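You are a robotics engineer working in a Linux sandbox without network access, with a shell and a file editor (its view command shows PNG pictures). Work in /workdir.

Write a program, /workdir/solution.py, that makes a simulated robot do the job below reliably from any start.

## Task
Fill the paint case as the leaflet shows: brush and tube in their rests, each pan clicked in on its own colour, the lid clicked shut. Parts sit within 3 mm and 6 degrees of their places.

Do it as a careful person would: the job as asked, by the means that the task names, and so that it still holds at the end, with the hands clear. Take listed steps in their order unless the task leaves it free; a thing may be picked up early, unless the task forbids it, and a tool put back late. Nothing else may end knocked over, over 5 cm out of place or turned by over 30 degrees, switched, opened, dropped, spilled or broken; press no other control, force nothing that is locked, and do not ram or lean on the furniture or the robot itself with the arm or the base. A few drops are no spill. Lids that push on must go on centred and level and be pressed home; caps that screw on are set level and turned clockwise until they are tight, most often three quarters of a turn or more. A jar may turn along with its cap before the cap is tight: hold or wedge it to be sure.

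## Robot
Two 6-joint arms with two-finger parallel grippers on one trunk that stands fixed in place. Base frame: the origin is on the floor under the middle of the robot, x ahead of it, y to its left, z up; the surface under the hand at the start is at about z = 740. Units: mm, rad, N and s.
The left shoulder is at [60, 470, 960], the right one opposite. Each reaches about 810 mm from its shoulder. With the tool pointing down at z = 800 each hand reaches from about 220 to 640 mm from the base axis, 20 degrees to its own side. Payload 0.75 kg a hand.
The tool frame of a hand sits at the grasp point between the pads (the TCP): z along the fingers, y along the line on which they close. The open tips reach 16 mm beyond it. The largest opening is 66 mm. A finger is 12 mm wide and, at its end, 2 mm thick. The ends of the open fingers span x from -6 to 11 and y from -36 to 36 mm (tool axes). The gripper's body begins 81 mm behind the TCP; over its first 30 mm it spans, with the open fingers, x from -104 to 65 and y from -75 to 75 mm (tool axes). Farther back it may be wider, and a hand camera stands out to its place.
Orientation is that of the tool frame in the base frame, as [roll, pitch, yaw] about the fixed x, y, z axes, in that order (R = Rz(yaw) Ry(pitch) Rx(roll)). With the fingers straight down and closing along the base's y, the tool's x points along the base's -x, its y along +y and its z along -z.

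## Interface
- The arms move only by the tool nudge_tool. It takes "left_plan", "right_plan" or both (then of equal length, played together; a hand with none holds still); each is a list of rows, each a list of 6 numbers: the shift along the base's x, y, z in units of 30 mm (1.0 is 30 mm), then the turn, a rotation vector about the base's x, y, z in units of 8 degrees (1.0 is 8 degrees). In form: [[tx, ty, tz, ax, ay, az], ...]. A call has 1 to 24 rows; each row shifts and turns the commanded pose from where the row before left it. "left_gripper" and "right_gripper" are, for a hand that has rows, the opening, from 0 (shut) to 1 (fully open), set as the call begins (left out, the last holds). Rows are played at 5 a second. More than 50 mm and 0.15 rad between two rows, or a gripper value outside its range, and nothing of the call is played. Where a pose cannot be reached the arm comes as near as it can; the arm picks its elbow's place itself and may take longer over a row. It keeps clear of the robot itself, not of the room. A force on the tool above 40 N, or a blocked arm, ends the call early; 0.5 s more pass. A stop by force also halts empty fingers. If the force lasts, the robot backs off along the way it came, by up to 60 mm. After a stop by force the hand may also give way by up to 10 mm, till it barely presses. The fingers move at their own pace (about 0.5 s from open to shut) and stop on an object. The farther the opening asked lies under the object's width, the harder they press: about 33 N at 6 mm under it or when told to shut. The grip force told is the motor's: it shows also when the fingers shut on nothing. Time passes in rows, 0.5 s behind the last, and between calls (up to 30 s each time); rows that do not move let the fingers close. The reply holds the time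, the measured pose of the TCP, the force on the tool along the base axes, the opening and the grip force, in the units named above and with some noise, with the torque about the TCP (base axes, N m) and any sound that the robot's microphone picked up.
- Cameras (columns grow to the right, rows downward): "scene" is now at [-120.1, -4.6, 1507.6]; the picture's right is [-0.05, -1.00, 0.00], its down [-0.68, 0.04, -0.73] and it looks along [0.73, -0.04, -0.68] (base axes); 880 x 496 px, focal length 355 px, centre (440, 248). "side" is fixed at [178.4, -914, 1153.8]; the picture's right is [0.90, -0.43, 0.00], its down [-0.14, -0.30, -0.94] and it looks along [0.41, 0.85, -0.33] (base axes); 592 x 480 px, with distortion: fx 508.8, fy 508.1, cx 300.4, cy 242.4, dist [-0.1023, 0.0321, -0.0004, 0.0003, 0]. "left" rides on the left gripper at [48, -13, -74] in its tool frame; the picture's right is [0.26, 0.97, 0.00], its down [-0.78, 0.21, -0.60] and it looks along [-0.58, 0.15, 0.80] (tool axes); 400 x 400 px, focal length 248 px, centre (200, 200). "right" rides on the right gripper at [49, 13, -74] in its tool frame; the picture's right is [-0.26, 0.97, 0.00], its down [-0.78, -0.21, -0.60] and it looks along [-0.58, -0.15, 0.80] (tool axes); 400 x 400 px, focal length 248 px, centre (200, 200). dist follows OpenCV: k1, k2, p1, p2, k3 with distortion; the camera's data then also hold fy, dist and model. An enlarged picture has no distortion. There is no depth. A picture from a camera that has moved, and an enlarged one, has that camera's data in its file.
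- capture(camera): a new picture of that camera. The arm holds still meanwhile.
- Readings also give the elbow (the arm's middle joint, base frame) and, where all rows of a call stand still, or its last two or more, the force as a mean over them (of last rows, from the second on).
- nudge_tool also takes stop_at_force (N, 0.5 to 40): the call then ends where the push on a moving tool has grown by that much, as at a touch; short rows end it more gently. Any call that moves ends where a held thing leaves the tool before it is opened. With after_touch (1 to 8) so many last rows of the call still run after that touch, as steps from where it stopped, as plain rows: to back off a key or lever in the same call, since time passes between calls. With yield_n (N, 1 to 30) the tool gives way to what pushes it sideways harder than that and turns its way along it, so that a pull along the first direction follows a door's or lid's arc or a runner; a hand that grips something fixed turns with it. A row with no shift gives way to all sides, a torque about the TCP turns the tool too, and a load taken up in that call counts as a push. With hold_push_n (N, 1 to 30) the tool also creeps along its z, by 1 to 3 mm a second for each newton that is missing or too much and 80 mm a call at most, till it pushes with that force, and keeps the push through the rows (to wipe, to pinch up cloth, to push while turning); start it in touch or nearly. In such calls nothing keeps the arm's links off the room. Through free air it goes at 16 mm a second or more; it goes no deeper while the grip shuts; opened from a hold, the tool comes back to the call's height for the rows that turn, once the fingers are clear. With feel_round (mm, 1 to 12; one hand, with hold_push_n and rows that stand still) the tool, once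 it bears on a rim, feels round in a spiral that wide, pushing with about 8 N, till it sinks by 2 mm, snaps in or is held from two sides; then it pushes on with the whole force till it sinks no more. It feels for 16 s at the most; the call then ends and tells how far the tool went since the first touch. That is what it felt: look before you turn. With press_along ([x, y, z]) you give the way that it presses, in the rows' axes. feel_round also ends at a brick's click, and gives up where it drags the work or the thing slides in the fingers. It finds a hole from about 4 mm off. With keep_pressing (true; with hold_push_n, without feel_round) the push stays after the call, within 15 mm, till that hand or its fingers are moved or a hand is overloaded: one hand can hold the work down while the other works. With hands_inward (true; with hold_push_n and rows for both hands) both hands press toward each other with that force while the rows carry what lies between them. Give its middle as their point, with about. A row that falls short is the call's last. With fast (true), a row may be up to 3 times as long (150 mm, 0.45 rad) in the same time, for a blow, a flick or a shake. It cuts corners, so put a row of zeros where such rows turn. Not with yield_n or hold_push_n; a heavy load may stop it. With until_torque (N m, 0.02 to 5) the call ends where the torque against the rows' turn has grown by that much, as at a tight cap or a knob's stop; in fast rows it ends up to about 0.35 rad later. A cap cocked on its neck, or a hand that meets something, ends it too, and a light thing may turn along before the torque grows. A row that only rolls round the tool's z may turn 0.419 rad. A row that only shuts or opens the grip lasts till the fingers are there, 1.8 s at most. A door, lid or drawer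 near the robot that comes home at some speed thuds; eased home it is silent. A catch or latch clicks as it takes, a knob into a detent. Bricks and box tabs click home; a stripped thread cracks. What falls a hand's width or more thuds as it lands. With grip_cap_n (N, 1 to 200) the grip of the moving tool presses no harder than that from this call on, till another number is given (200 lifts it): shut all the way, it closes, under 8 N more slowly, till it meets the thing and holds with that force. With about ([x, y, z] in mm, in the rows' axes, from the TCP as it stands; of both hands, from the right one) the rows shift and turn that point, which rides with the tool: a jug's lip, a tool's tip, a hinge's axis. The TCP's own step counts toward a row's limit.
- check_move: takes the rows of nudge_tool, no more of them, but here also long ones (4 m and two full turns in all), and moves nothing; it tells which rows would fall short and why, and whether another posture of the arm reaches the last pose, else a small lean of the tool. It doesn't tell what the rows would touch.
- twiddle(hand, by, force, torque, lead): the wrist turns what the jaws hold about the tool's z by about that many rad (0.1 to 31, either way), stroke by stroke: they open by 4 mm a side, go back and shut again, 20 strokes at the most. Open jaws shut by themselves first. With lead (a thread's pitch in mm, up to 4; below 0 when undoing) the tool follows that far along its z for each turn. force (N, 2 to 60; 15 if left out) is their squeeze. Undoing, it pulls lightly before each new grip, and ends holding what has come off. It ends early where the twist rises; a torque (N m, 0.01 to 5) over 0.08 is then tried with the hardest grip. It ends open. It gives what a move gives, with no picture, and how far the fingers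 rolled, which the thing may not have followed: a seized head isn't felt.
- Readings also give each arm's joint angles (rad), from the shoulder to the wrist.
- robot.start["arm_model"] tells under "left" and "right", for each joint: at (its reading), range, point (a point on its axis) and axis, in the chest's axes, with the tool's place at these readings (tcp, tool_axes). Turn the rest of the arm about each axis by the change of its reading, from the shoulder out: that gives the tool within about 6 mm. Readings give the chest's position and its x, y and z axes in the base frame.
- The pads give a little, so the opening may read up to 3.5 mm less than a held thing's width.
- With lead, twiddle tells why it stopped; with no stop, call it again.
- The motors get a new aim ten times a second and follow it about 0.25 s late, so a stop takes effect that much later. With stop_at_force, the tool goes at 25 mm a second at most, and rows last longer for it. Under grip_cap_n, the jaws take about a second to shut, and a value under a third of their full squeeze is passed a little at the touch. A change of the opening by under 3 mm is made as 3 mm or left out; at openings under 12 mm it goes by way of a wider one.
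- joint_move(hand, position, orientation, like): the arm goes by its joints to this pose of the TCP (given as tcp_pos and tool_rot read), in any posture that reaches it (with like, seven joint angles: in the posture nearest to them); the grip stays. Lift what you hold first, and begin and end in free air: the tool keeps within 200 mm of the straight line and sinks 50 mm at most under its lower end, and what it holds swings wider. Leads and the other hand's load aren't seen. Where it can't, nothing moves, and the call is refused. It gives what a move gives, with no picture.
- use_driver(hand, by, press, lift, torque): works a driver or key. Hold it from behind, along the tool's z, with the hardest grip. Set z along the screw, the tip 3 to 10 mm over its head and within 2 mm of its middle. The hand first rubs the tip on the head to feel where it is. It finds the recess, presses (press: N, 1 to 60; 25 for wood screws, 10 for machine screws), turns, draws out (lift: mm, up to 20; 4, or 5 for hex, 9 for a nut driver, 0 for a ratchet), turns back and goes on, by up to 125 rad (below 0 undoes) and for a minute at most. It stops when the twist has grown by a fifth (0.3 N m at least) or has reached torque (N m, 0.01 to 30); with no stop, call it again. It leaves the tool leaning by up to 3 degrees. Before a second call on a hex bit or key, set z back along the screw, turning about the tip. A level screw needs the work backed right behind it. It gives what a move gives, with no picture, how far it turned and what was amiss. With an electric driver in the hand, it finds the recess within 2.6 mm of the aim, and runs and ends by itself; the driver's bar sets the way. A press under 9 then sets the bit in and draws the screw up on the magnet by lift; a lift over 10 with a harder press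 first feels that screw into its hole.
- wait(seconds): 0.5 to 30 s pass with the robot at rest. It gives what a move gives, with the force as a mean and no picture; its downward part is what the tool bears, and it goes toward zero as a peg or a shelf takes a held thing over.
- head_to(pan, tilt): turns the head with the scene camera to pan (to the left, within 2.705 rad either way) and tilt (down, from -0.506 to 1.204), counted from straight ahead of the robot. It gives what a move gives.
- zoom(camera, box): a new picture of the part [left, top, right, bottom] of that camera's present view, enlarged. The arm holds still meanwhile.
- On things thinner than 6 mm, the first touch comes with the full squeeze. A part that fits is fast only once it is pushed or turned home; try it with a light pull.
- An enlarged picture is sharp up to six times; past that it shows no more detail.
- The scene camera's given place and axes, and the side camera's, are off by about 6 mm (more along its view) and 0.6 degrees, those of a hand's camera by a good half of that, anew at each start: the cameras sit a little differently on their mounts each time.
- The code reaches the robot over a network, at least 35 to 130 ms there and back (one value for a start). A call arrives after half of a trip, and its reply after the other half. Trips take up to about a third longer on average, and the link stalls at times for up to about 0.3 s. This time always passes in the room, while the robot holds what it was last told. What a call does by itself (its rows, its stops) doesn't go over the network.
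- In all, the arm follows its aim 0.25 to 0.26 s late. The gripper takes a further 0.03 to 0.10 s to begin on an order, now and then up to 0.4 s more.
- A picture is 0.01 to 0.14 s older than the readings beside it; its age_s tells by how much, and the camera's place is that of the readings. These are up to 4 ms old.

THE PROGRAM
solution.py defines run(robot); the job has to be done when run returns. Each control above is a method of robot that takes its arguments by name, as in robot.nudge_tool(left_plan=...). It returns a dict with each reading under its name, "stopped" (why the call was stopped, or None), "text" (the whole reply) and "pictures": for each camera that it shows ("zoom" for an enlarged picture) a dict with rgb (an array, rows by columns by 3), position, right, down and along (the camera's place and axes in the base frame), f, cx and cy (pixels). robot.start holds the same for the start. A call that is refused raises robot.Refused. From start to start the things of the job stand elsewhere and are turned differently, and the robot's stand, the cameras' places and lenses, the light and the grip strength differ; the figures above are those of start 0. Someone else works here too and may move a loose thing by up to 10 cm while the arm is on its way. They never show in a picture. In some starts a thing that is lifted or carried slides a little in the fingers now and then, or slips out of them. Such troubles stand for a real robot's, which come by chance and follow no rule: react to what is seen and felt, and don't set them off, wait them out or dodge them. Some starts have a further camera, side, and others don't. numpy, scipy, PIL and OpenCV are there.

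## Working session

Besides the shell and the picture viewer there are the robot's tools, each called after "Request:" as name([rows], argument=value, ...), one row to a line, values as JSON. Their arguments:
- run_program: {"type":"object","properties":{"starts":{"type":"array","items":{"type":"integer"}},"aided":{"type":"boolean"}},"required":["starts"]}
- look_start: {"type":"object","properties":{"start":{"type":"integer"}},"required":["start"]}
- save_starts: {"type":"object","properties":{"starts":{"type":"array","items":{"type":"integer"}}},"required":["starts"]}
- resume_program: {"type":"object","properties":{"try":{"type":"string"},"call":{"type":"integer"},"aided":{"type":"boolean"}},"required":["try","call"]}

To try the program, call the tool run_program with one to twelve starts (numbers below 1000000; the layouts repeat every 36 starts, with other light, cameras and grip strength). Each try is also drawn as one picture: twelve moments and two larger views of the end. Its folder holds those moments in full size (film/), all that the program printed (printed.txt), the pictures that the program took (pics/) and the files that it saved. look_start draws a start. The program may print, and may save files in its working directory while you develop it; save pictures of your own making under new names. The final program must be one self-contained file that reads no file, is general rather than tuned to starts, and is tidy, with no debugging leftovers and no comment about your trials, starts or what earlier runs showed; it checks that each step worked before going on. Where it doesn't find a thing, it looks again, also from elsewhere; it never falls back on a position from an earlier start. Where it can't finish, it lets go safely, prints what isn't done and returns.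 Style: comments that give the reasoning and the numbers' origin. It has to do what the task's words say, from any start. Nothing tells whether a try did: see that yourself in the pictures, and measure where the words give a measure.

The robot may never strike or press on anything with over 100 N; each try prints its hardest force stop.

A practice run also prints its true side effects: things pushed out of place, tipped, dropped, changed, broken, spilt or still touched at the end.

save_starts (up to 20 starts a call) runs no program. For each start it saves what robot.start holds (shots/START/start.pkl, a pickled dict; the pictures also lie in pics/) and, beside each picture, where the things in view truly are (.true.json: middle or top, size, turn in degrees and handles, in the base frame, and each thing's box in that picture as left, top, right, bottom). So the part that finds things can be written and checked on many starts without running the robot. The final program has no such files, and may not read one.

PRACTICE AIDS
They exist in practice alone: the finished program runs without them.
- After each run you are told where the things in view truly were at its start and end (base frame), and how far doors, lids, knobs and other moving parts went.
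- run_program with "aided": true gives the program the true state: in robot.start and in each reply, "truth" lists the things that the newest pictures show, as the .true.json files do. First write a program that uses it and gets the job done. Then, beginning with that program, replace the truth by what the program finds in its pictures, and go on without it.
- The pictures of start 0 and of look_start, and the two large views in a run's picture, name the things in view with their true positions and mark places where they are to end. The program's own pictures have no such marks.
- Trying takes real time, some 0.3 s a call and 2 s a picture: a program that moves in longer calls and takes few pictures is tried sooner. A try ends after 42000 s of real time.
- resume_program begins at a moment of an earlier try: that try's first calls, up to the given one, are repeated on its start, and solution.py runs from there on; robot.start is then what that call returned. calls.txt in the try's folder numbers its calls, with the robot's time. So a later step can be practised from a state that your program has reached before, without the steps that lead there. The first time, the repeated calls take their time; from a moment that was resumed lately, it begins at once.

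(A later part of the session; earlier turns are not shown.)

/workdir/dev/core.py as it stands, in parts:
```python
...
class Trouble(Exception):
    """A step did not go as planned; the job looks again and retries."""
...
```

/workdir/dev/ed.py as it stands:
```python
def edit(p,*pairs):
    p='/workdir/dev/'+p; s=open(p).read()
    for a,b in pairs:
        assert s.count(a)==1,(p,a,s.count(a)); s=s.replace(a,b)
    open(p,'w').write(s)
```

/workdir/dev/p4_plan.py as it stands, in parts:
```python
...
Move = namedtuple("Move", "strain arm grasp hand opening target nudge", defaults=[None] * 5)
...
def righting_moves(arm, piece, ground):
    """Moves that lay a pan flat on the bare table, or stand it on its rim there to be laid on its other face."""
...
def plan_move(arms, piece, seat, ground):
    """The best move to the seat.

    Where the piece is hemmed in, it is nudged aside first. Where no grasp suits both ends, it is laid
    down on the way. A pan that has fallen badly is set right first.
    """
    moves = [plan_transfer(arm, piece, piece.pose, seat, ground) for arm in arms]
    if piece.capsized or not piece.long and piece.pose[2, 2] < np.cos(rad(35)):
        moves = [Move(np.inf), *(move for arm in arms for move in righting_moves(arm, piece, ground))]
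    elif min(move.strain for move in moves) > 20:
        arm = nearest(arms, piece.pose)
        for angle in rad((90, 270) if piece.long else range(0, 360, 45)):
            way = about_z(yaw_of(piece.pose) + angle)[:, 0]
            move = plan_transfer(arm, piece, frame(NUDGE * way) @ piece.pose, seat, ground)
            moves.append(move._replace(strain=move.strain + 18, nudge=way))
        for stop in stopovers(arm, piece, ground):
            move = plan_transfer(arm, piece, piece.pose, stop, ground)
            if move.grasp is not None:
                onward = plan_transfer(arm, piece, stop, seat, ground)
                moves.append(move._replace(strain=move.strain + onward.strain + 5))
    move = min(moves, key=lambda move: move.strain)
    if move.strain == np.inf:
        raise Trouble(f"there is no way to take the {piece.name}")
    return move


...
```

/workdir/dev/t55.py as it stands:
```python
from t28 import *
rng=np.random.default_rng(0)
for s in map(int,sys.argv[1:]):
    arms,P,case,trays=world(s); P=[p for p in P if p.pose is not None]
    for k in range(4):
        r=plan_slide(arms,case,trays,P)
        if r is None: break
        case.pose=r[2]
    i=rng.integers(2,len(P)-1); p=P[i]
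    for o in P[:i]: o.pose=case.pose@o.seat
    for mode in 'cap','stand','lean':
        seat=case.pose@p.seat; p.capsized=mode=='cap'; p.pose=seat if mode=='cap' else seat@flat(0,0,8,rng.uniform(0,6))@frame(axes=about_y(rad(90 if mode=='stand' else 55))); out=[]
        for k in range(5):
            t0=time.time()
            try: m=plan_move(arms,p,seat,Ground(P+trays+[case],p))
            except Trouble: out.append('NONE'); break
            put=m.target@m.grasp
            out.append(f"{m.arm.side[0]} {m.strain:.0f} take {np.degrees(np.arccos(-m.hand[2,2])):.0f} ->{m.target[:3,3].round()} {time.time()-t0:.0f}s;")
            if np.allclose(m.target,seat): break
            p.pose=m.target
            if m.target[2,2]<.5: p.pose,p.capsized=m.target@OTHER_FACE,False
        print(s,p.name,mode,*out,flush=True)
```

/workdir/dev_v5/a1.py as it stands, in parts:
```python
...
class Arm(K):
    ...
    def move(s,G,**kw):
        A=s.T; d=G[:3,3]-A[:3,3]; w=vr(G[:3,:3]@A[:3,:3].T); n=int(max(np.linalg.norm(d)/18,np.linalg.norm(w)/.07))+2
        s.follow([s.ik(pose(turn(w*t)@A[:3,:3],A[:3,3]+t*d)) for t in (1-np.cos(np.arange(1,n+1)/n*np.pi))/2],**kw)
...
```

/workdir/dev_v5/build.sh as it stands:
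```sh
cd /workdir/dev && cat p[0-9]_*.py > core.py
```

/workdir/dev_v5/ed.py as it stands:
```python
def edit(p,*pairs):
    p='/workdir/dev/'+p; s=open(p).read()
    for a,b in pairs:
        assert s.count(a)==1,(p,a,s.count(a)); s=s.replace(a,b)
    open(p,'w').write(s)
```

```bash
cd /workdir/dev; python - <<'E'
from ed import edit
edit('p4_plan.py',("moves = [Move(np.inf), *(move for arm in arms for move in righting_moves(arm, piece, ground))]","moves = [move for arm in arms for move in righting_moves(arm, piece, ground)]"),
("""    move = min(moves, key=lambda move: move.strain)
    if move.strain == np.inf:
        raise Trouble(f"there is no way to take the {piece.name}")
    return move
""","""    if all(move.strain == np.inf for move in moves):
        raise Trouble(f"there is no way to take the {piece.name}")
    return min(moves, key=lambda move: move.strain)
"""))
E
sh build.sh; export OMP_NUM_THREADS=1; (python t55.py 0 5 > /tmp/a.txt & python t55.py 14 24 > /tmp/b.txt; wait); cat /tmp/a.txt /tmp/b.txt
```

```text
0 white cap l 57 take 40 ->[290. 170. 755.] 8s; r 22 take 50 ->[ 290. -220.  747.] 7s; r 1 take 0 ->[275. -44. 753.] 0s;
0 white stand r 27 take 51 ->[ 290. -220.  747.] 7s; r 1 take 0 ->[275. -44. 753.] 0s;
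0 white lean r 25 take 21 ->[ 290. -220.  747.] 7s; r 1 take 0 ->[275. -44. 753.] 0s;
5 teal cap r 56 take 40 ->[ 290. -210.  755.] 6s; r 22 take 50 ->[ 290. -210.  747.] 6s; r 7 take 30 ->[444.  91. 753.] 0s;
5 teal stand l 22 take 50 ->[290. 150. 747.] 7s; l 1 take 0 ->[444.  91. 753.] 0s;
5 teal lean l 6 take 24 ->[290. 150. 747.] 7s; l 1 take 0 ->[444.  91. 753.] 0s;
14 white cap r 57 take 40 ->[ 290. -200.  755.] 7s; l 21 take 50 ->[290. 230. 747.] 6s; l 4 take 20 ->[477. -11. 753.] 0s;
14 white stand l 25 take 51 ->[290. 230. 747.] 7s; l 4 take 20 ->[477. -11. 753.] 0s;
14 white lean l 19 take 26 ->[290. 230. 747.] 7s; l 4 take 20 ->[477. -11. 753.] 0s;
24 teal cap r 56 take 40 ->[ 290. -210.  755.] 7s; r 22 take 50 ->[ 290. -210.  747.] 7s; r 1 take 0 ->[383. -74. 753.] 0s;
24 teal stand l 24 take 50 ->[290. 230. 747.] 7s; l 3 take 15 ->[383. -74. 753.] 0s;
24 teal lean r 5 take 24 ->[ 290. -210.  747.] 7s; r 1 take 0 ->[383. -74. 753.] 0s;
```

```bash
cd /workdir; ls; ls dev; wc -l dev/p*.py dev/core.py; cat dev/build.sh; cat solution.py | tail -30
```

```text
dev
dev_v1
dev_v2
dev_v3
dev_v4
dev_v5
mont.py
pics
runs
shots
solution.py
start0
summ.py
__pycache__
a1.py
bench.py
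build.sh
close.pkl
core.py
ed.py
harness.py
heldstat.py
k2.py
kin.py
lowstat.py
p1_arm.py
p2_vision.py
p3_eye.py
p4_plan.py
p5_job.py
pnp.py
raw.py
soft.py
soft2.py
soft3.py
sol_job.py
t1.py
t10.py
t11.py
t12.py
t2.py
t20.py
t21.py
t22.py
t23.py
t24.py
t25.py
t26.py
t27.py
t28.py
t3.py
t30.py
t31.py
t32.py
t33.py
t34.py
t35.py
t36.py
t37.py
t38.py
t39.py
t4.py
t40.py
t41.py
t42.py
t43.py
t44.py
t45.py
t46.py
t47.py
t48.py
t49.py
t5.py
t50.py
t51.py
t52.py
t53.py
t54.py
t55.py
t6.py
t7.py
t8.py
t9.py
u.py
   286 dev/p1_arm.py
   398 dev/p2_vision.py
    89 dev/p3_eye.py
   211 dev/p4_plan.py
   458 dev/p5_job.py
    59 dev/pnp.py
  1442 dev/core.py
  2943 total
cd /workdir/dev && cat p[0-9]_*.py > core.py
import sys; sys.path.insert(0,'/workdir/dev')
from harness import *
def run(robot): dropper(robot); main(robot)
```

```bash
cd /workdir/dev; cat p1_arm.py
```

```text
import re
from collections import namedtuple

import cv2
import numpy as np
from scipy.optimize import least_squares
from scipy.spatial.transform import Rotation


class Trouble(Exception):
    """A step did not go as planned; the job looks again and retries."""


# ---------------------------------------------------------------- geometry

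def turn(vector):
    return cv2.Rodrigues(np.asarray(vector, float))[0]


def turn_vector(matrix):
    return Rotation.from_matrix(matrix).as_rotvec()


def about_x(a):
    return np.array([[1, 0, 0], [0, np.cos(a), -np.sin(a)], [0, np.sin(a), np.cos(a)]])


def about_y(a):
    return np.array([[np.cos(a), 0, np.sin(a)], [0, 1, 0], [-np.sin(a), 0, np.cos(a)]])


def about_z(a):
    return np.array([[np.cos(a), -np.sin(a), 0], [np.sin(a), np.cos(a), 0], [0, 0, 1]])


def frame(position=(0, 0, 0), axes=np.eye(3)):
    pose = np.eye(4)
    pose[:3, :3], pose[:3, 3] = axes, position
    return pose


def flat(x, y, z, yaw=0.0):
    return frame((x, y, z), about_z(yaw))


def offset(six):
    """The pose of a shift (first three numbers) and a rotation vector (last three)."""
    return frame(six[:3], turn(six[3:]))


def difference(pose, other):
    """The six numbers for which pose @ offset(six) is other."""
    between = inverse(pose) @ other
    return np.r_[between[:3, 3], turn_vector(between[:3, :3])]


def inverse(pose):
    return frame(-pose[:3, 3] @ pose[:3, :3], pose[:3, :3].T)


def apply(pose, points):
    return points @ pose[:3, :3].T + pose[:3, 3]


def raised(pose, by):
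    return frame((0, 0, by)) @ pose


def backed(hand, by):
    return hand @ frame((0, 0, -by))


def yaw_of(pose):
    return np.arctan2(pose[1, 0], pose[0, 0])


def wrap(angle):
    return (angle + np.pi) % (2 * np.pi) - np.pi


def leaning(azimuth, lean, spin=0.0):
    """Tool axes with the fingers leaning from straight down toward an azimuth."""
    return about_z(azimuth) @ about_y(np.pi - lean) @ about_z(spin)


norm, rad = np.linalg.norm, np.radians


# ---------------------------------------------------------------- the arms

# The middle of the fingers' ends in the tool frame. All hand poses below refer to this point.
TIP = frame((3.6, 0, 16.75))
FULL_OPENING = 66.0
# The fingertips travel at this height, well over the lid's handle at 781.
SAFE_HEIGHT = 830.0

# The soft joints, shoulder to wrist, measured with the hand 540 mm out: how far the command has
# to lead a joint to carry the arm's weight (SAG) and to beat its friction (PLAY), in rad, and
# how stiff the joint is, in N mm per rad.
SAG = np.array([0, -21.3, -8.3, 0, -0.5, 0]) * 1e-3
PLAY = np.array([2, 15.2, 6.8, 1.7, 4.8, 1.9]) * 1e-3
STIFFNESS = np.array([200, 300, 230, 60, 80, 40]) * 1e3


class Arm:
    """One arm in closed form, with its soft joints made to arrive where they are sent.

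    Joint angles are as read, with the waist and the two rolls counted the left arm's way.
    `errors` is what the true angles have on top; the calibration finds it.
    """

    def __init__(self, robot, side):
        self.robot, self.side = robot, side
        model = robot.start["arm_model"][side]
        points = np.array(model["point"])
        upper = points[3] - points[1]
        self.shoulder = points[1] + robot.start["chest position"]
        self.lengths = norm([upper, points[5] - points[3], model["tcp"] - points[5]], axis=1)
        self.crank = np.arctan2(np.cross((0, 0, 1), upper) @ model["axis"][1], upper[2]) - model["at"][1]
        self.limits = np.array(model["range"])[[0, 1, 3, 4, 5, 6]]
        # The elbow and the wrist are kept bent, away from where the arm would change its posture.
        self.limits[2, 0], self.limits[4, 0] = self.crank + 0.2, 0.2
        self.errors = np.zeros(6)
        self.command, self.aim, self.parked = None, None, False
        # The piece that the hand works on, and its pose in the hand while it is gripped.
        self.piece, self.held = None, None
        self.take(robot.start)

    # -- kinematics

    def forward(self, q):
        waist = about_z(-q[0])
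        forearm = waist @ about_y(q[1] + q[2])
        tool = forearm @ about_z(-q[3]) @ about_y(q[4]) @ about_z(-q[5])
        upper = waist @ about_y(q[1] + self.crank)
        return frame(self.shoulder + self.lengths @ [upper[:, 2], forearm[:, 2], tool[:, 2]], tool)

    def backward(self, tool):
        a, b, c = self.lengths
        wrist = tool[:3, 3] - c * tool[:3, 2] - self.shoulder
        d = norm(wrist)
        slope = np.arccos(wrist[2] / d)
        upper = slope - np.arccos(min(1, (a * a + d * d - b * b) / (2 * a * d)))
        forearm = slope + np.arccos(min(1, (b * b + d * d - a * a) / (2 * b * d)))
        waist = -np.arctan2(wrist[1], wrist[0])
        rest = (about_z(-waist) @ about_y(forearm)).T @ tool[:3, :3]
        return np.array([waist, upper - self.crank, forearm - upper + self.crank,
                         -np.arctan2(rest[1, 2], rest[0, 2]), np.arccos(rest[2, 2]),
                         -np.arctan2(rest[2, 1], -rest[2, 0])])

    def hand_at(self, q):
        return self.forward(q + self.errors) @ TIP

    def joints_for(self, hand):
        return self.backward(hand @ inverse(TIP)) - self.errors

    def room(self, q):
        """How far (rad) a posture, or the worst of a path, is from the joints' limits."""
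        return min((q - self.limits[:, 0]).min(), (self.limits[:, 1] - q).min())

    def levers(self, q):
        """The fingertips' shift for each joint's turn, mm per rad, one row a joint."""
        here = self.hand_at(q)[:3, 3]
        return np.array([self.hand_at(q + step)[:3, 3] - here for step in np.eye(6) * 1e-5]) * 1e5

    def bearing(self, point):
        return np.arctan2(point[1] - self.shoulder[1], point[0] - self.shoulder[0])

    # -- readings

    def take(self, reply):
        axes = Rotation.from_euler("xyz", reply[self.side + "_tool_rot"]).as_matrix()
        self.q = self.backward(frame(reply[self.side + "_tcp_pos"], axes))
        self.width = reply[self.side + "_width"]
        # A catch snaps as it takes, and pops as it lets go again.
        for sound in re.findall("snap|click|pop", " ".join(re.findall("heard:.*", reply["text"]))):
            if self.piece is not None and self.piece.clicks:
                self.piece.seated = sound != "pop"

    @property
    def hand(self):
        return self.hand_at(self.q)

    def holds(self):
        """Whether the piece is between the fingers. The pads give, so they read up to 3.5 mm under its width."""
        return self.held is not None and abs(self.width - self.piece.width + 1.5) < 3

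    # -- moving

    def lead(self, q, heading=0):
        """The joint command that holds the arm at q, or drives it there with the joints' heading."""
        load = np.ones(6)
        load[1] = norm(self.forward(q)[:2, 3] - self.shoulder[:2]) / 540
        return q + SAG * load + heading * PLAY * (0.25 + 0.75 * load)

    def send(self, commands, **options):
        """Play joint commands as rows. Rows are relative, so the commanded pose is kept count of."""
        rows = []
        for q in np.clip(np.unwrap([self.aim, *commands], axis=0)[1:], *self.limits.T):
            goal = self.forward(q)
            shift = goal[:3, 3] - self.command[:3, 3]
            swing = turn_vector(goal[:3, :3] @ self.command[:3, :3].T)
            parts = int(max(norm(shift) / 48, norm(swing) / 0.14)) + 1
            rows += [(np.r_[shift / 30, swing / rad(8)] / parts).round(7).tolist()] * parts
            self.command, self.aim = goal, q
        self.parked = False
        for first in range(0, len(rows), 24):
            reply = self.robot.nudge_tool(**{self.side + "_plan": rows[first:first + 24]}, **options)
            self.take(reply)
            if reply["stopped"] or "out of reach" in reply["text"]:
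                self.command, self.aim = self.forward(self.q), self.q
                raise Trouble(f"the {self.side} arm stopped: {reply['stopped'] or 'out of reach'}")

    def follow(self, path, opening=None):
        """Drive the joints along a path and leave them in the middle of their play, where they don't creep."""
        commands, heading, last = [], np.zeros(6), self.q
        for q in path:
            heading = np.where(abs(q - last) > 1e-5, np.sign(q - last), heading)
            commands.append(self.lead(q, heading))
            last = q
        options = {} if opening is None else {self.side + "_gripper": opening / FULL_OPENING}
        self.send(commands + [commands[-1], self.lead(last)], **options)

    def line(self, start, goal, long_way=False):
        """Joint angles along a straight line on which a level load stays level."""
        change = goal[:3, :3] @ start[:3, :3].T
        yaw = np.arctan2(change[1, 0] - change[0, 1], change[0, 0] + change[1, 1])
        swing = turn_vector(about_z(-yaw) @ change)
        yaw -= long_way * np.copysign(2 * np.pi, yaw)
        shift = goal[:3, 3] - start[:3, 3]
        count = int(max(norm(shift) / 20, (abs(yaw) + norm(swing)) / 0.08)) + 4
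        hands = [frame(start[:3, 3] + t * shift, about_z(t * yaw) @ turn(t * swing) @ start[:3, :3])
                 for t in eased(count)]
        return np.unwrap([self.joints_for(hand) for hand in hands], axis=0)[1:]

    def go(self, *hands, opening=None):
        """Straight lines through the given hand poses."""
        self.follow(np.vstack([self.line(*ends) for ends in zip((self.hand,) + hands, hands)]), opening)

    def settle(self, hand, within):
        """Correct what a move has left over, and return the shift that remains."""
        for _ in range(5):
            if norm(self.hand[:3, 3] - hand[:3, 3]) > within:
                self.follow([self.joints_for(hand)])
        return self.hand[:3, 3] - hand[:3, 3]

    def swing(self, hand, opening=None):
        """Take the empty hand to a pose by the joints, up and over everything on the table."""
        stops = [raised(pose, max(0, SAFE_HEIGHT - pose[2, 3])) for pose in (self.hand, hand)] + [hand]
        path = [self.q]
        for stop in stops:
            change = self.joints_for(stop) - path[-1]
            count = max(norm(stop[:3, 3] - self.hand_at(path[-1])[:3, 3]) / 26, abs(change).max() / 0.1)
            if count > 0.01:
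                path += list(path[-1] + eased(int(count) + 3)[1:, None] * change)
        self.follow(path, opening)

    def grip(self, opening, force=200):
        """Move the fingers alone."""
        self.send([self.aim] * 3, **{self.side + "_gripper": opening / FULL_OPENING}, grip_cap_n=force)

    def press(self, hand, force):
        """Press straight down at a hand pose: the command leads each joint by its torque over its stiffness."""
        q = self.joints_for(hand)
        give = self.levers(q) @ (0, 0, -force) / STIFFNESS
        self.send([self.lead(q, np.tanh(give / 0.01)) + give] * 2)

    def jump(self, q):
        """An absolute move in free air, after which the commanded pose is known for sure."""
        tool, side = self.forward(q), np.sign(self.shoulder[1])
        self.take(self.robot.joint_move(hand=self.side, position=tool[:3, 3].tolist(),
                                        orientation=Rotation.from_matrix(tool[:3, :3]).as_euler("xyz").tolist(),
                                        like=np.insert(q * (side, 1, 1, side, 1, side), 2, 0).tolist()))
        self.command, self.aim = tool, q

    def park(self):
        """Out of the scene camera's view and of the other arm's way."""
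        if not self.parked:
            if self.command is not None:
                self.swing(raised(self.hand, max(0, 900 - self.hand[2, 3])))
            self.jump(self.backward(frame((250, 450 * np.sign(self.shoulder[1]), 1020), leaning(0, 0))))
            self.parked = True


def eased(count):
    return (1 - np.cos(np.arange(count + 1) / count * np.pi)) / 2
```

```bash
cd /workdir/dev; cat p2_vision.py
```

```text
# ---------------------------------------------------------------- the things

TABLE = 740.0

# Colours as shares of the table's colour in the same picture, which cancels light and camera.
COLOURS = {
    "yellow": (1.31, 1.10, 0.25), "orange": (1.31, 0.66, 0.28), "red": (1.12, 0.32, 0.30),
    "pink": (1.29, 0.56, 0.96), "purple": (0.62, 0.38, 0.87), "blue": (0.31, 0.45, 0.98),
    "teal": (0.27, 0.80, 0.83), "green": (0.34, 0.79, 0.42), "brown": (0.65, 0.43, 0.32),
    "black": (0.28, 0.27, 0.28), "grey": (0.72, 0.69, 0.72), "white": (1.30, 1.24, 1.22),
    "tray": (0.84, 0.94, 1.05), "navy": (0.28, 0.44, 0.75), "band": (0.24, 0.39, 0.40),
    "bristle": (1.28, 1.10, 0.87),
}
# Seen through the clear lid, a colour is a third greyer.
COLOURS.update({"veiled " + name: 0.68 * np.array(colour) + 0.32 for name, colour in COLOURS.items()})

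# The case's frame lies in the middle of its floor, x along the rows. The leaflet's view from above:
ROWS = {36: ("yellow", "orange", "red", "pink", "purple", "blue"),
        -36: ("teal", "green", "brown", "black", "grey", "white")}
WELLS = {colour: (38 * (i - 2.5), y) for y, row in ROWS.items() for i, colour in enumerate(row)}
CASE_FLOOR, TRAY_FLOOR = TABLE + 6, TABLE + 4
FILLED = -1


def drum(radius, *heights):
    a = np.arange(48) * np.pi / 24
    return np.vstack([np.c_[radius * np.cos(a), radius * np.sin(a), np.full(48, z)] for z in heights])


def rod(*sections):
    """A body of revolution along x, from (x, radius) pairs."""
    return np.vstack([drum(radius, x) for x, radius in sections])[:, [2, 0, 1]]


def box(xs, ys, zs):
    return np.array([(x, y, z) for x in xs for y in ys for z in zs], float)


def finger(opening, side, lengths):
    """A finger's four corners at these distances from its end, in the hand's frame."""
    end = box((-4.8, 4.8), (0, 2), (0,))
    slopes = np.array([(-0.354, 0.097, -1), (-0.354, 0.403, -1), (0.212, 0.097, -1), (0.212, 0.403, -1)])
    return (np.vstack([end + length * slopes for length in lengths]) + (0, opening / 2, 0)) * (1, side, 1)


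class Thing:
    """Something on the table, with its last known pose.

    parts are what the cameras go by: convex bodies as (corner points, colour's name). solids are what the
    hand must miss: (corner points, wall thickness or FILLED). level is the height of the thing's
    frame where it lies at first.
    """

    def __init__(self, name, parts, level=0.0, solids=(), pose=None):
        self.name, self.parts, self.level, self.solids, self.pose = name, parts, level, solids, pose

    def covers(self, points):
        """Which points lie over its floor, which is its first solid."""
        return (abs(apply(inverse(self.pose), points)[..., :2]) < self.solids[0][0][-1, :2]).all(-1)

    def guises(self):
        """The ways it may look."""
        return [self]

    def probes(self):
        """Points that must show a part's colour (weight above 0), and points round it that must not."""
        points, colours, weights = [], [], []
        a = np.arange(12) * np.pi / 6
        around = np.c_[np.cos(a), np.sin(a), 0 * a]
        around /= abs(around).max(1, keepdims=True)
        for corners, colour in self.parts:
            middle, half = (corners.max(0) + corners.min(0)) / 2, np.ptp(corners, axis=0) / 2
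            spokes = corners[np.linspace(0, len(corners), 8, endpoint=False).astype(int)] - middle
            points += [middle + spokes * np.maximum(0.8, 1 - 3 / (half + 1e-9)), middle + 0.3 * spokes[::2],
                       middle + around * (half + half[2] + 3)]
            colours += [COLOURS[colour]] * 24
            weights += [1] * 12 + [-1] * 12
        return np.vstack(points), np.array(colours), np.array(weights) * 2 / len(weights)


PAN_TOP, DOT = drum(14, 7), drum(10, -7)
PAN_BODY = np.vstack([drum(14.75, -6.7, 6), PAN_TOP])
TUBE = [(rod((-33, 6.85), (-12, 6.85)), "white"), (rod((-12, 6.85), (7.7, 6.85)), "band"),
        (rod((7.7, 6.85), (20.5, 6.85), (23, 5.8)), "white"), (rod((23, 6), (33, 6)), "black")]
BRUSH = [(rod((-42, 4.8), (0, 5), (30, 4.8), (55, 4.1), (73, 3.2), (76, 1)), "green"),
         (rod((-76, 2), (-66, 4.5), (-59, 4.5)), "bristle")]
# The lid is clear, all but its handle. That one's sides look pale at a glancing angle; then its
# rounded top gives the outline.
HANDLE_TOP = np.vstack([box((-x, x), (-y, y), (z,)) for x, y, z in
                        ((31.2, 4.6, 34.8), (29, 6.8, 34.8), (30.6, 6.2, 35.5), (29.8, 5.4, 36.9))])
HANDLE = [(HANDLE_TOP, "navy"), (np.vstack([HANDLE_TOP, HANDLE_TOP[:12] - (0, 0, 12.3)]), "navy")]


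# The plates across the middle of the case, as x: (half length, height): two rests for the brush,
# a divider, two rests for the tube.
PLATES = {-73: (8.5, 7.5), -4.5: (8.5, 7.5), 44.5: (9, 9.5), 70: (10.5, 9.5), 96: (10.5, 9.5)}
FOOTPRINT = box((-128, 128), (-67, 67), (0,))
CASE_SOLIDS = ([(FOOTPRINT, FILLED), (box((-123, 123), (-62, 62), (5,)), 2)]
               + [(drum(16.4, 4.5) + (x, y, 0), 2) for x, y in WELLS.values()]
               + [(box((x - 1, x + 1), (-half, half), (top,)), FILLED) for x, (half, top) in PLATES.items()])
TRAY_SOLIDS = [(box((-144, 144), (-140, 140), (0,)), FILLED), (box((-141, 141), (-137, 137), (10,)), 5)]
TRAY_RESTS = [(box((95, 115), (y - 1, y + 1), (10,)), FILLED) for y in (82, 13, -71.5, -97.5)]


class Case(Thing):
    def __init__(self, pieces, veil=""):
        self.name, self.level, self.solids, self.pose = "case", CASE_FLOOR, CASE_SOLIDS, None
        self.pans, self.veil = [piece for piece in pieces if piece.name in WELLS], veil

    @property
    def parts(self):
        """The dots, or the pans that cover them. White on the white floor has no edge to go by."""
        return [(apply(pan.seat, PAN_TOP if pan.seated else DOT), self.veil + pan.name)
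                for pan in self.pans if pan.name != "white"]

    def guises(self):
        """Once it is full, the lid may be over it."""
        return [self, Case(self.pans, "veiled ")] if all(pan.seated for pan in self.pans) else [self]


class Piece(Thing):
    """A thing that goes into the case.

    seat is its place in the case's frame, size is (length, the width that the fingers close on,
    the height of its frame over its underside), grasps are (strain, hand pose in its own frame), and
    turns are the rotations that leave it looking the same.
    """

    def __init__(self, name, parts, level, seat, size, grasps, turns, solids=()):
        super().__init__(name, parts, level, solids)
        self.seat, self.grasps = frame(seat), grasps
        self.body = np.vstack([corners for corners, _ in parts])
        self.length, self.width, self.depth = size
        self.turns = [frame(axes=axes) for axes in turns]
        self.clicks, self.long = name not in ("tube", "brush"), name not in WELLS
        # Whether it is home, whether it has turned out to be upside down (a pan looks alike from both sides),
        # and how many looks in a row have not found it where it was thought to be.
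        self.seated, self.capsized, self.missed = False, False, 0


def pinch(point, lean, depth, azimuth=0.0):
    """The hand with its pads on a point, closing level, and the lowest corner of its fingers
    (they end 9.6 mm wide) so much deeper."""
    return frame(point, leaning(azimuth, lean)) @ frame((0, 0, (depth - 4.8 * abs(np.sin(lean))) / np.cos(lean)))


LEANS = rad([-10, 0, 8, 15, 20, 25, 30, 35, 40])


def pan(colour):
    # The fingers reach 6.5 mm under the top, which leaves them 3 mm over the well's ring.
    grasps = [(0, pinch((0, 0, 7), lean, 6.5)) for lean in LEANS]
    # On its rim it is taken by its middle. The gripper's body clears the table while the fingers lean
    # from -40 to 50 degrees, so the first of these grasps serves to give it a quarter turn.
    grasps += [(extra, frame(axes=leaning(0, rad(lean))) @ frame((0, 0, depth)))
               for lean in (-40, -65, 65, -90, 90) for extra, depth in ((10, 2), (14, -2))]
    return Piece(colour, [(PAN_TOP, colour), (PAN_BODY, colour)], TRAY_FLOOR + 7, (*WELLS[colour], 7),
                 (30, 30, 7), grasps, [about_z(a) for a in rad(np.arange(0, 360, 10))])


def stick(name, parts, level, x, size):
    # Best well past the axis, or the round body would be squeezed out downward. Fingers that lean across
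    # it can't go so deep. Where the middle lies on a rest, they go beside that.
    grasps = [(extra, pinch((along, 0, 0), lean, depth, end)) for lean in LEANS for end in (0, np.pi)
              for extra, along, depth in ((0, 0, 5), (6, 0, 2.5), (3, -12, 5), (3, 12, 5))]
    return Piece(name, parts, level, (x, 0, 9), size, grasps, [about_x(a) for a in rad(np.arange(-40, 41, 5))])


def all_pieces():
    """In the leaflet's order. Within one of its steps the order is free, and keeps each arm at work longer."""
    order = "red yellow orange blue purple pink green teal brown grey white black"
    lid = Piece("lid", HANDLE, TRAY_FLOOR, (0, 0, 0), (256, 13, 0),
                [(0, pinch((0, 0, 31), lean, 4.5)) for lean in LEANS[:6]],
                [about_z(0), about_z(np.pi)], [(FOOTPRINT + (0, 0, 22), FILLED)])
    return ([stick("tube", TUBE, TRAY_FLOOR + 8.5, 83.3, (66, 14, 7)),
             stick("brush", BRUSH, TRAY_FLOOR + 10, -39, (152, 10, 5))]
            + [pan(colour) for colour in order.split()] + [lid])


# ---------------------------------------------------------------- seeing

class View:
    """A picture and the pose of its camera (axes: right, down, along)."""

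    def __init__(self, rgb, f, centre, pose):
        self.rgb, self.f, self.centre, self.pose = rgb.astype(np.float32), f, np.array(centre), pose
        self.white = np.median(self.rgb[:len(rgb) // 3], axis=(0, 1))

    def project(self, points):
        local = apply(inverse(self.pose), points)
        return self.centre + self.f * local[..., :2] / np.maximum(local[..., 2:], 1)

    def on_level(self, pixels, z):
        rays = np.c_[(pixels - self.centre) / self.f, np.ones(len(pixels))] @ self.pose[:3, :3].T
        return self.pose[:3, 3] + rays * ((z - self.pose[2, 3]) / np.minimum(rays[:, 2], -1e-3))[:, None]

    def at(self, pixels):
        """The colours at these pixels (rows by columns by 2), NaN where nothing is to be seen."""
        return cv2.remap(self.rgb, (pixels - 0.5).astype(np.float32), None, cv2.INTER_LINEAR,
                         borderValue=(np.nan,) * 3)

    def hide(self, points):
        """Blank out what a convex body covers."""
        hull = cv2.convexHull(self.project(points).astype(np.int32))
        cv2.fillConvexPoly(self.rgb, hull, (np.nan,) * 3)

    def likeness(self, seen, colour, shade=0.0):
        """From 0 to 1. Light changes brightness a lot and hue little, least of all that of greys.

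        With shade, a strong colour may also be much darker, as it is under the gripper.
        """
        wanted = np.log(np.minimum(colour, 255 / self.white) + 0.08).astype(np.float32)
        ratio = np.log(seen / self.white + 0.08) - wanted
        brightness = ratio.mean(-1)
        hue = (ratio ** 2).sum(-1) - 3 * brightness ** 2
        strength = wanted.std(-1)
        brightness /= 0.3 + shade * strength * (brightness < 0)
        return np.exp(-0.5 * (hue / (0.06 + 0.28 * strength) ** 2 + brightness ** 2))

    def scores(self, thing, poses):
        """How well the thing's colours fit at each pose; what is out of sight counts as a poor fit."""
        points, colours, weights = thing.probes()
        placed = (poses[:, :3, :3] @ points.T + poses[:, :3, 3:]).transpose(0, 2, 1)
        alike = self.likeness(self.at(self.project(placed)), colours)
        return np.where(np.isnan(alike), np.where(weights > 0, 0.3, 0.1), alike) @ weights

    def anneal(self, thing, poses, scatter):
        """Scatter the best poses in the thing's own plane (x, y, yaw), ever more finely, and return the winner."""
        random = np.random.default_rng(0)
        for scale in 1, 0.5, 0.25, 0.12:
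            best = poses[np.argsort(-self.scores(thing, poses))[:12]]
            x, y, a = (random.normal(size=(480, 3)) * scale * scatter).T
            poses = np.vstack([best, np.resize(best, (480, 4, 4)) @ flats(x, y, 0, a)])
        scores = self.scores(thing, poses)
        return poses[scores.argmax()], scores.max()

    def search(self, thing, allowed):
        """The thing's best level pose among the allowed places on the table, and its score."""
        random = np.random.default_rng(0)
        pixels = np.mgrid[:self.rgb.shape[1]:3, :self.rgb.shape[0]:3].reshape(2, -1).T
        pixels = pixels[allowed(self.on_level(pixels, thing.level))]
        if not len(pixels):
            return flat(0, 0, thing.level), 0
        poses = []
        for corners, colour in thing.parts:
            # Each part is tried where its colour shows, with the thing turned any way about it.
            odds = np.nan_to_num(self.likeness(self.rgb[pixels[:, 1], pixels[:, 0]], COLOURS[colour])) ** 2
            odds = odds.astype(float) + 1e-9
            chosen = random.choice(pixels, 8000 // len(thing.parts), p=odds / odds.sum())
            x, y, _ = self.on_level(chosen + 0.5, thing.level + corners[:, 2].mean()).T
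            poses.append(flats(x, y, thing.level, random.uniform(-np.pi, np.pi, len(x)))
                         @ flat(*-corners[:, :2].mean(0), 0))
        return self.anneal(thing, np.vstack(poses), (5, 5, 0.08))

    def trays(self):
        """The two trays: large patches that are bluer than the table (blue over red is 1.25 times its)."""
        spots = np.stack(np.mgrid[200:800:2, -700:700:2, TABLE + 12:TABLE + 13], -1)[:, :, 0]
        colours = np.nan_to_num(self.at(self.project(spots))) / self.white
        blue = (colours[..., 2] > 1.12 * colours[..., 0]).astype(np.uint8)
        patches = cv2.findContours(cv2.morphologyEx(blue, cv2.MORPH_OPEN, np.ones((5, 5))),
                                   cv2.RETR_EXTERNAL, cv2.CHAIN_APPROX_NONE)[0]
        trays = []
        for patch in sorted(patches, key=cv2.contourArea)[-2:]:
            (x, y), _, angle = cv2.minAreaRect(spots[patch[:, 0, 1], patch[:, 0, 0], :2].astype(np.float32))
            # The near wall's outside shows too, and draws the middle 4 mm toward the robot.
            pose = flat(x + 4, y, TRAY_FLOOR, wrap(4 * rad(angle)) / 4)
            trays.append(Thing("tray", [], solids=TRAY_SOLIDS + TRAY_RESTS * int(y > 0), pose=pose))
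        return trays

    def outline(self, thing, pose):
        """Points along each part's outline, with their normals in the picture and the part's colour."""
        points, normals, colours = [], [], []
        for corners, colour in thing.parts:
            pixels = self.project(apply(pose, corners)).astype(np.float32)
            order = cv2.convexHull(pixels, returnPoints=False)[:, 0]
            order = np.r_[order, order[0]]
            sides = np.diff(pixels[order], axis=0)
            run = np.r_[0, np.cumsum(norm(sides, axis=1))]
            marks = np.linspace(0, run[-1], int(np.clip(run[-1] / 4, 16, 160)), endpoint=False)
            side = sides[np.searchsorted(run, marks, "right") - 1]
            points.append(np.column_stack([np.interp(marks, run, axis) for axis in corners[order].T]))
            normals.append(side[:, ::-1] * (1, -1) / norm(side, axis=1, keepdims=True))
            colours += [COLOURS[colour]] * len(marks)
        return np.vstack(points), np.vstack(normals), np.array(colours)

    def edges(self, pixels, normals, colours, reach, on_white):
        """The edges along each normal: where they lie, and their merit (0 to 1, NaN if out of sight).

        An edge is a peak of change in linear light. It has merit if it stands out from the grain
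        (about 4 % of the light) and has the part's colour on its inner side.
        """
        steps = np.arange(-int(2 * reach) - 4, int(2 * reach) + 5) / 2
        profiles = self.at(pixels[:, None] + steps[:, None] * normals[:, None])
        light = (profiles / 255) ** 2.2
        rise = light[:, 4:-2] + light[:, 5:-1] - light[:, 2:-4] - light[:, 1:-5]
        steep = norm(rise, axis=2)
        before, top, after = steep[:, :-2], steep[:, 1:-1], steep[:, 2:]
        contrast = top / (light[:, 4:-4].sum(2) + 0.1)
        merit = contrast ** 2 / (contrast ** 2 + 0.12 ** 2) * ((top >= before) & (top > after))
        merit *= self.likeness(profiles[:, :-8], colours[:, None], shade=1.5) ** 0.4
        if on_white:
            # The shaded floor looks grey too, but only a grey dot is darker than what lies round it.
            merit *= (rise[:, 1:-1].sum(2) > 0) | (colours.std(1, keepdims=True) > 0.04)
        between = (after - before) / np.maximum(2 * top - before - after, 1e-6) / 4
        return steps[4:-4] + np.clip(np.nan_to_num(between), -0.25, 0.25), merit

    def fit(self, thing, pose, doubt, expected=None, reach=5):
        """Fit the outline, starting at a pose that is less than reach (mm) off.

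        doubt says how far each of the six numbers may be from the expected pose. Each point is
        drawn to all the edges near it, and what counts as near shrinks step by step.
        """
        expected = pose if expected is None else expected
        change, prior = difference(expected, pose), 1 / np.square(doubt)
        start = np.clip(0.5 * reach * self.f / norm(pose[:3, 3] - self.pose[:3, 3]), 1, 12)
        for width in np.geomspace(start, 0.6, 5):
            points, normals, colours = self.outline(thing, expected @ offset(change))

            def across(six):
                return (self.project(apply(expected @ offset(six), points)) * normals).sum(1)

            where, merit = self.edges(self.project(apply(expected @ offset(change), points)),
                                      normals, colours, 2.5 * width + 1, isinstance(thing, Case))
            shown = ~np.isnan(merit[:, merit.shape[1] // 2])
            slopes = np.array([across(change + 1e-4 * step) - across(change) for step in np.eye(6)]).T * 1e4
            moved = np.zeros(6)
            for _ in range(4):
                gaps = where - (slopes @ moved)[:, None]
                pulls = np.nan_to_num(merit) * np.exp(-0.5 * (gaps / width) ** 2)
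                support = pulls.sum(1)
                pulls /= support[:, None] + 0.15
                # Neighbouring points err alike, so each counts as if it were a pixel off.
                covariance = np.linalg.inv(slopes.T * pulls.sum(1) @ slopes + np.diag(prior))
                moved += covariance @ (slopes.T @ (pulls * gaps).sum(1) - prior * (change + moved))
            change = change + moved
        good = (support > 0.2).sum()
        return Sighting(expected @ offset(change), covariance, shown.sum(), good, good / max(shown.sum(), 1))

    def spot(self, thing, allowed, doubt, reach=5):
        """A sighting of a thing that may be anywhere among the allowed places, or None."""
        pose, score, guise = max(((*self.search(guise, allowed), guise) for guise in thing.guises()),
                                 key=lambda found: found[1])
        seen = self.fit(guise, pose, doubt, reach=reach)
        return seen if score > 0.3 and seen.share > 0.45 else None

    def locate(self, thing, expected, doubt):
        """Find a thing near where it is expected.

        The outline is fitted from there, from where the colours fit best, and from a few places and tilts
        round that. A fit gains one for each point on an edge, and loses one for each other point in sight
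        and for each squared doubt that it is off.
        """
        steps = [step for step in np.diag(np.minimum(doubt, (3, 3, 0, 0.2, 0.2, 0))) if step.max() > 0.1]
        fits = []
        for guise in thing.guises():
            pose, _ = self.anneal(guise, expected[None], np.take(doubt, (0, 1, 5)))
            starts = [expected, pose] + [pose @ offset(sign * step) for step in steps for sign in (1, -1)]
            if doubt[3] > 0.5:
                # On its rim, a pan has its middle 15 mm over the table or over the things in the case.
                starts += [frame(self.on_level(self.project(pose[None, :3, 3]), TABLE + height)[0],
                                 pose[:3, :3] @ turn(tilt * about_z(azimuth)[:, 0])) for height in (15, 23)
                           for tilt in (0.5, 1, 1.5) for azimuth in rad(np.arange(0, 360, 36))]
            fits += [self.fit(guise, start, doubt, expected) for start in starts]
        return max(fits, key=lambda seen: 2 * seen.count - seen.shown
                   - norm(difference(expected, seen.pose) / doubt) ** 2)


# A fitted pose, its covariance, how many outline points are in the picture, and the number and share of
# those that lie on an edge.
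Sighting = namedtuple("Sighting", "pose covariance shown count share")


def flats(x, y, z, yaw):
    poses = np.tile(np.eye(4), (len(x), 1, 1))
    poses[:, 0, 3], poses[:, 1, 3], poses[:, 2, 3] = x, y, z
    poses[:, 0, 0] = poses[:, 1, 1] = np.cos(yaw)
    poses[:, 0, 1], poses[:, 1, 0] = -np.sin(yaw), np.sin(yaw)
    return poses


def camera_pose(picture):
    axes = np.column_stack([picture["right"], picture["down"], picture["along"]])
    return frame(picture["position"], Rotation.from_matrix(axes).as_matrix())


def mosaic(pictures):
    """Enlarged pictures of one camera, left to right, as one view."""
    first, last = pictures[0], pictures[-1]
    height, width = first["rgb"].shape[:2]
    canvas = np.zeros((height, int(first["cx"] + width - last["cx"]) - 4, 3), np.uint8)
    for picture in pictures:
        scale = first["f"] / picture["f"]
        shift = [first[c] - 0.5 - scale * (picture[c] - 0.5) for c in ("cx", "cy")]
        cv2.warpAffine(picture["rgb"], np.c_[scale * np.eye(2), shift], canvas.shape[1::-1], canvas,
                       borderMode=cv2.BORDER_TRANSPARENT)
    return View(canvas, first["f"], (first["cx"], first["cy"]), camera_pose(first))
```

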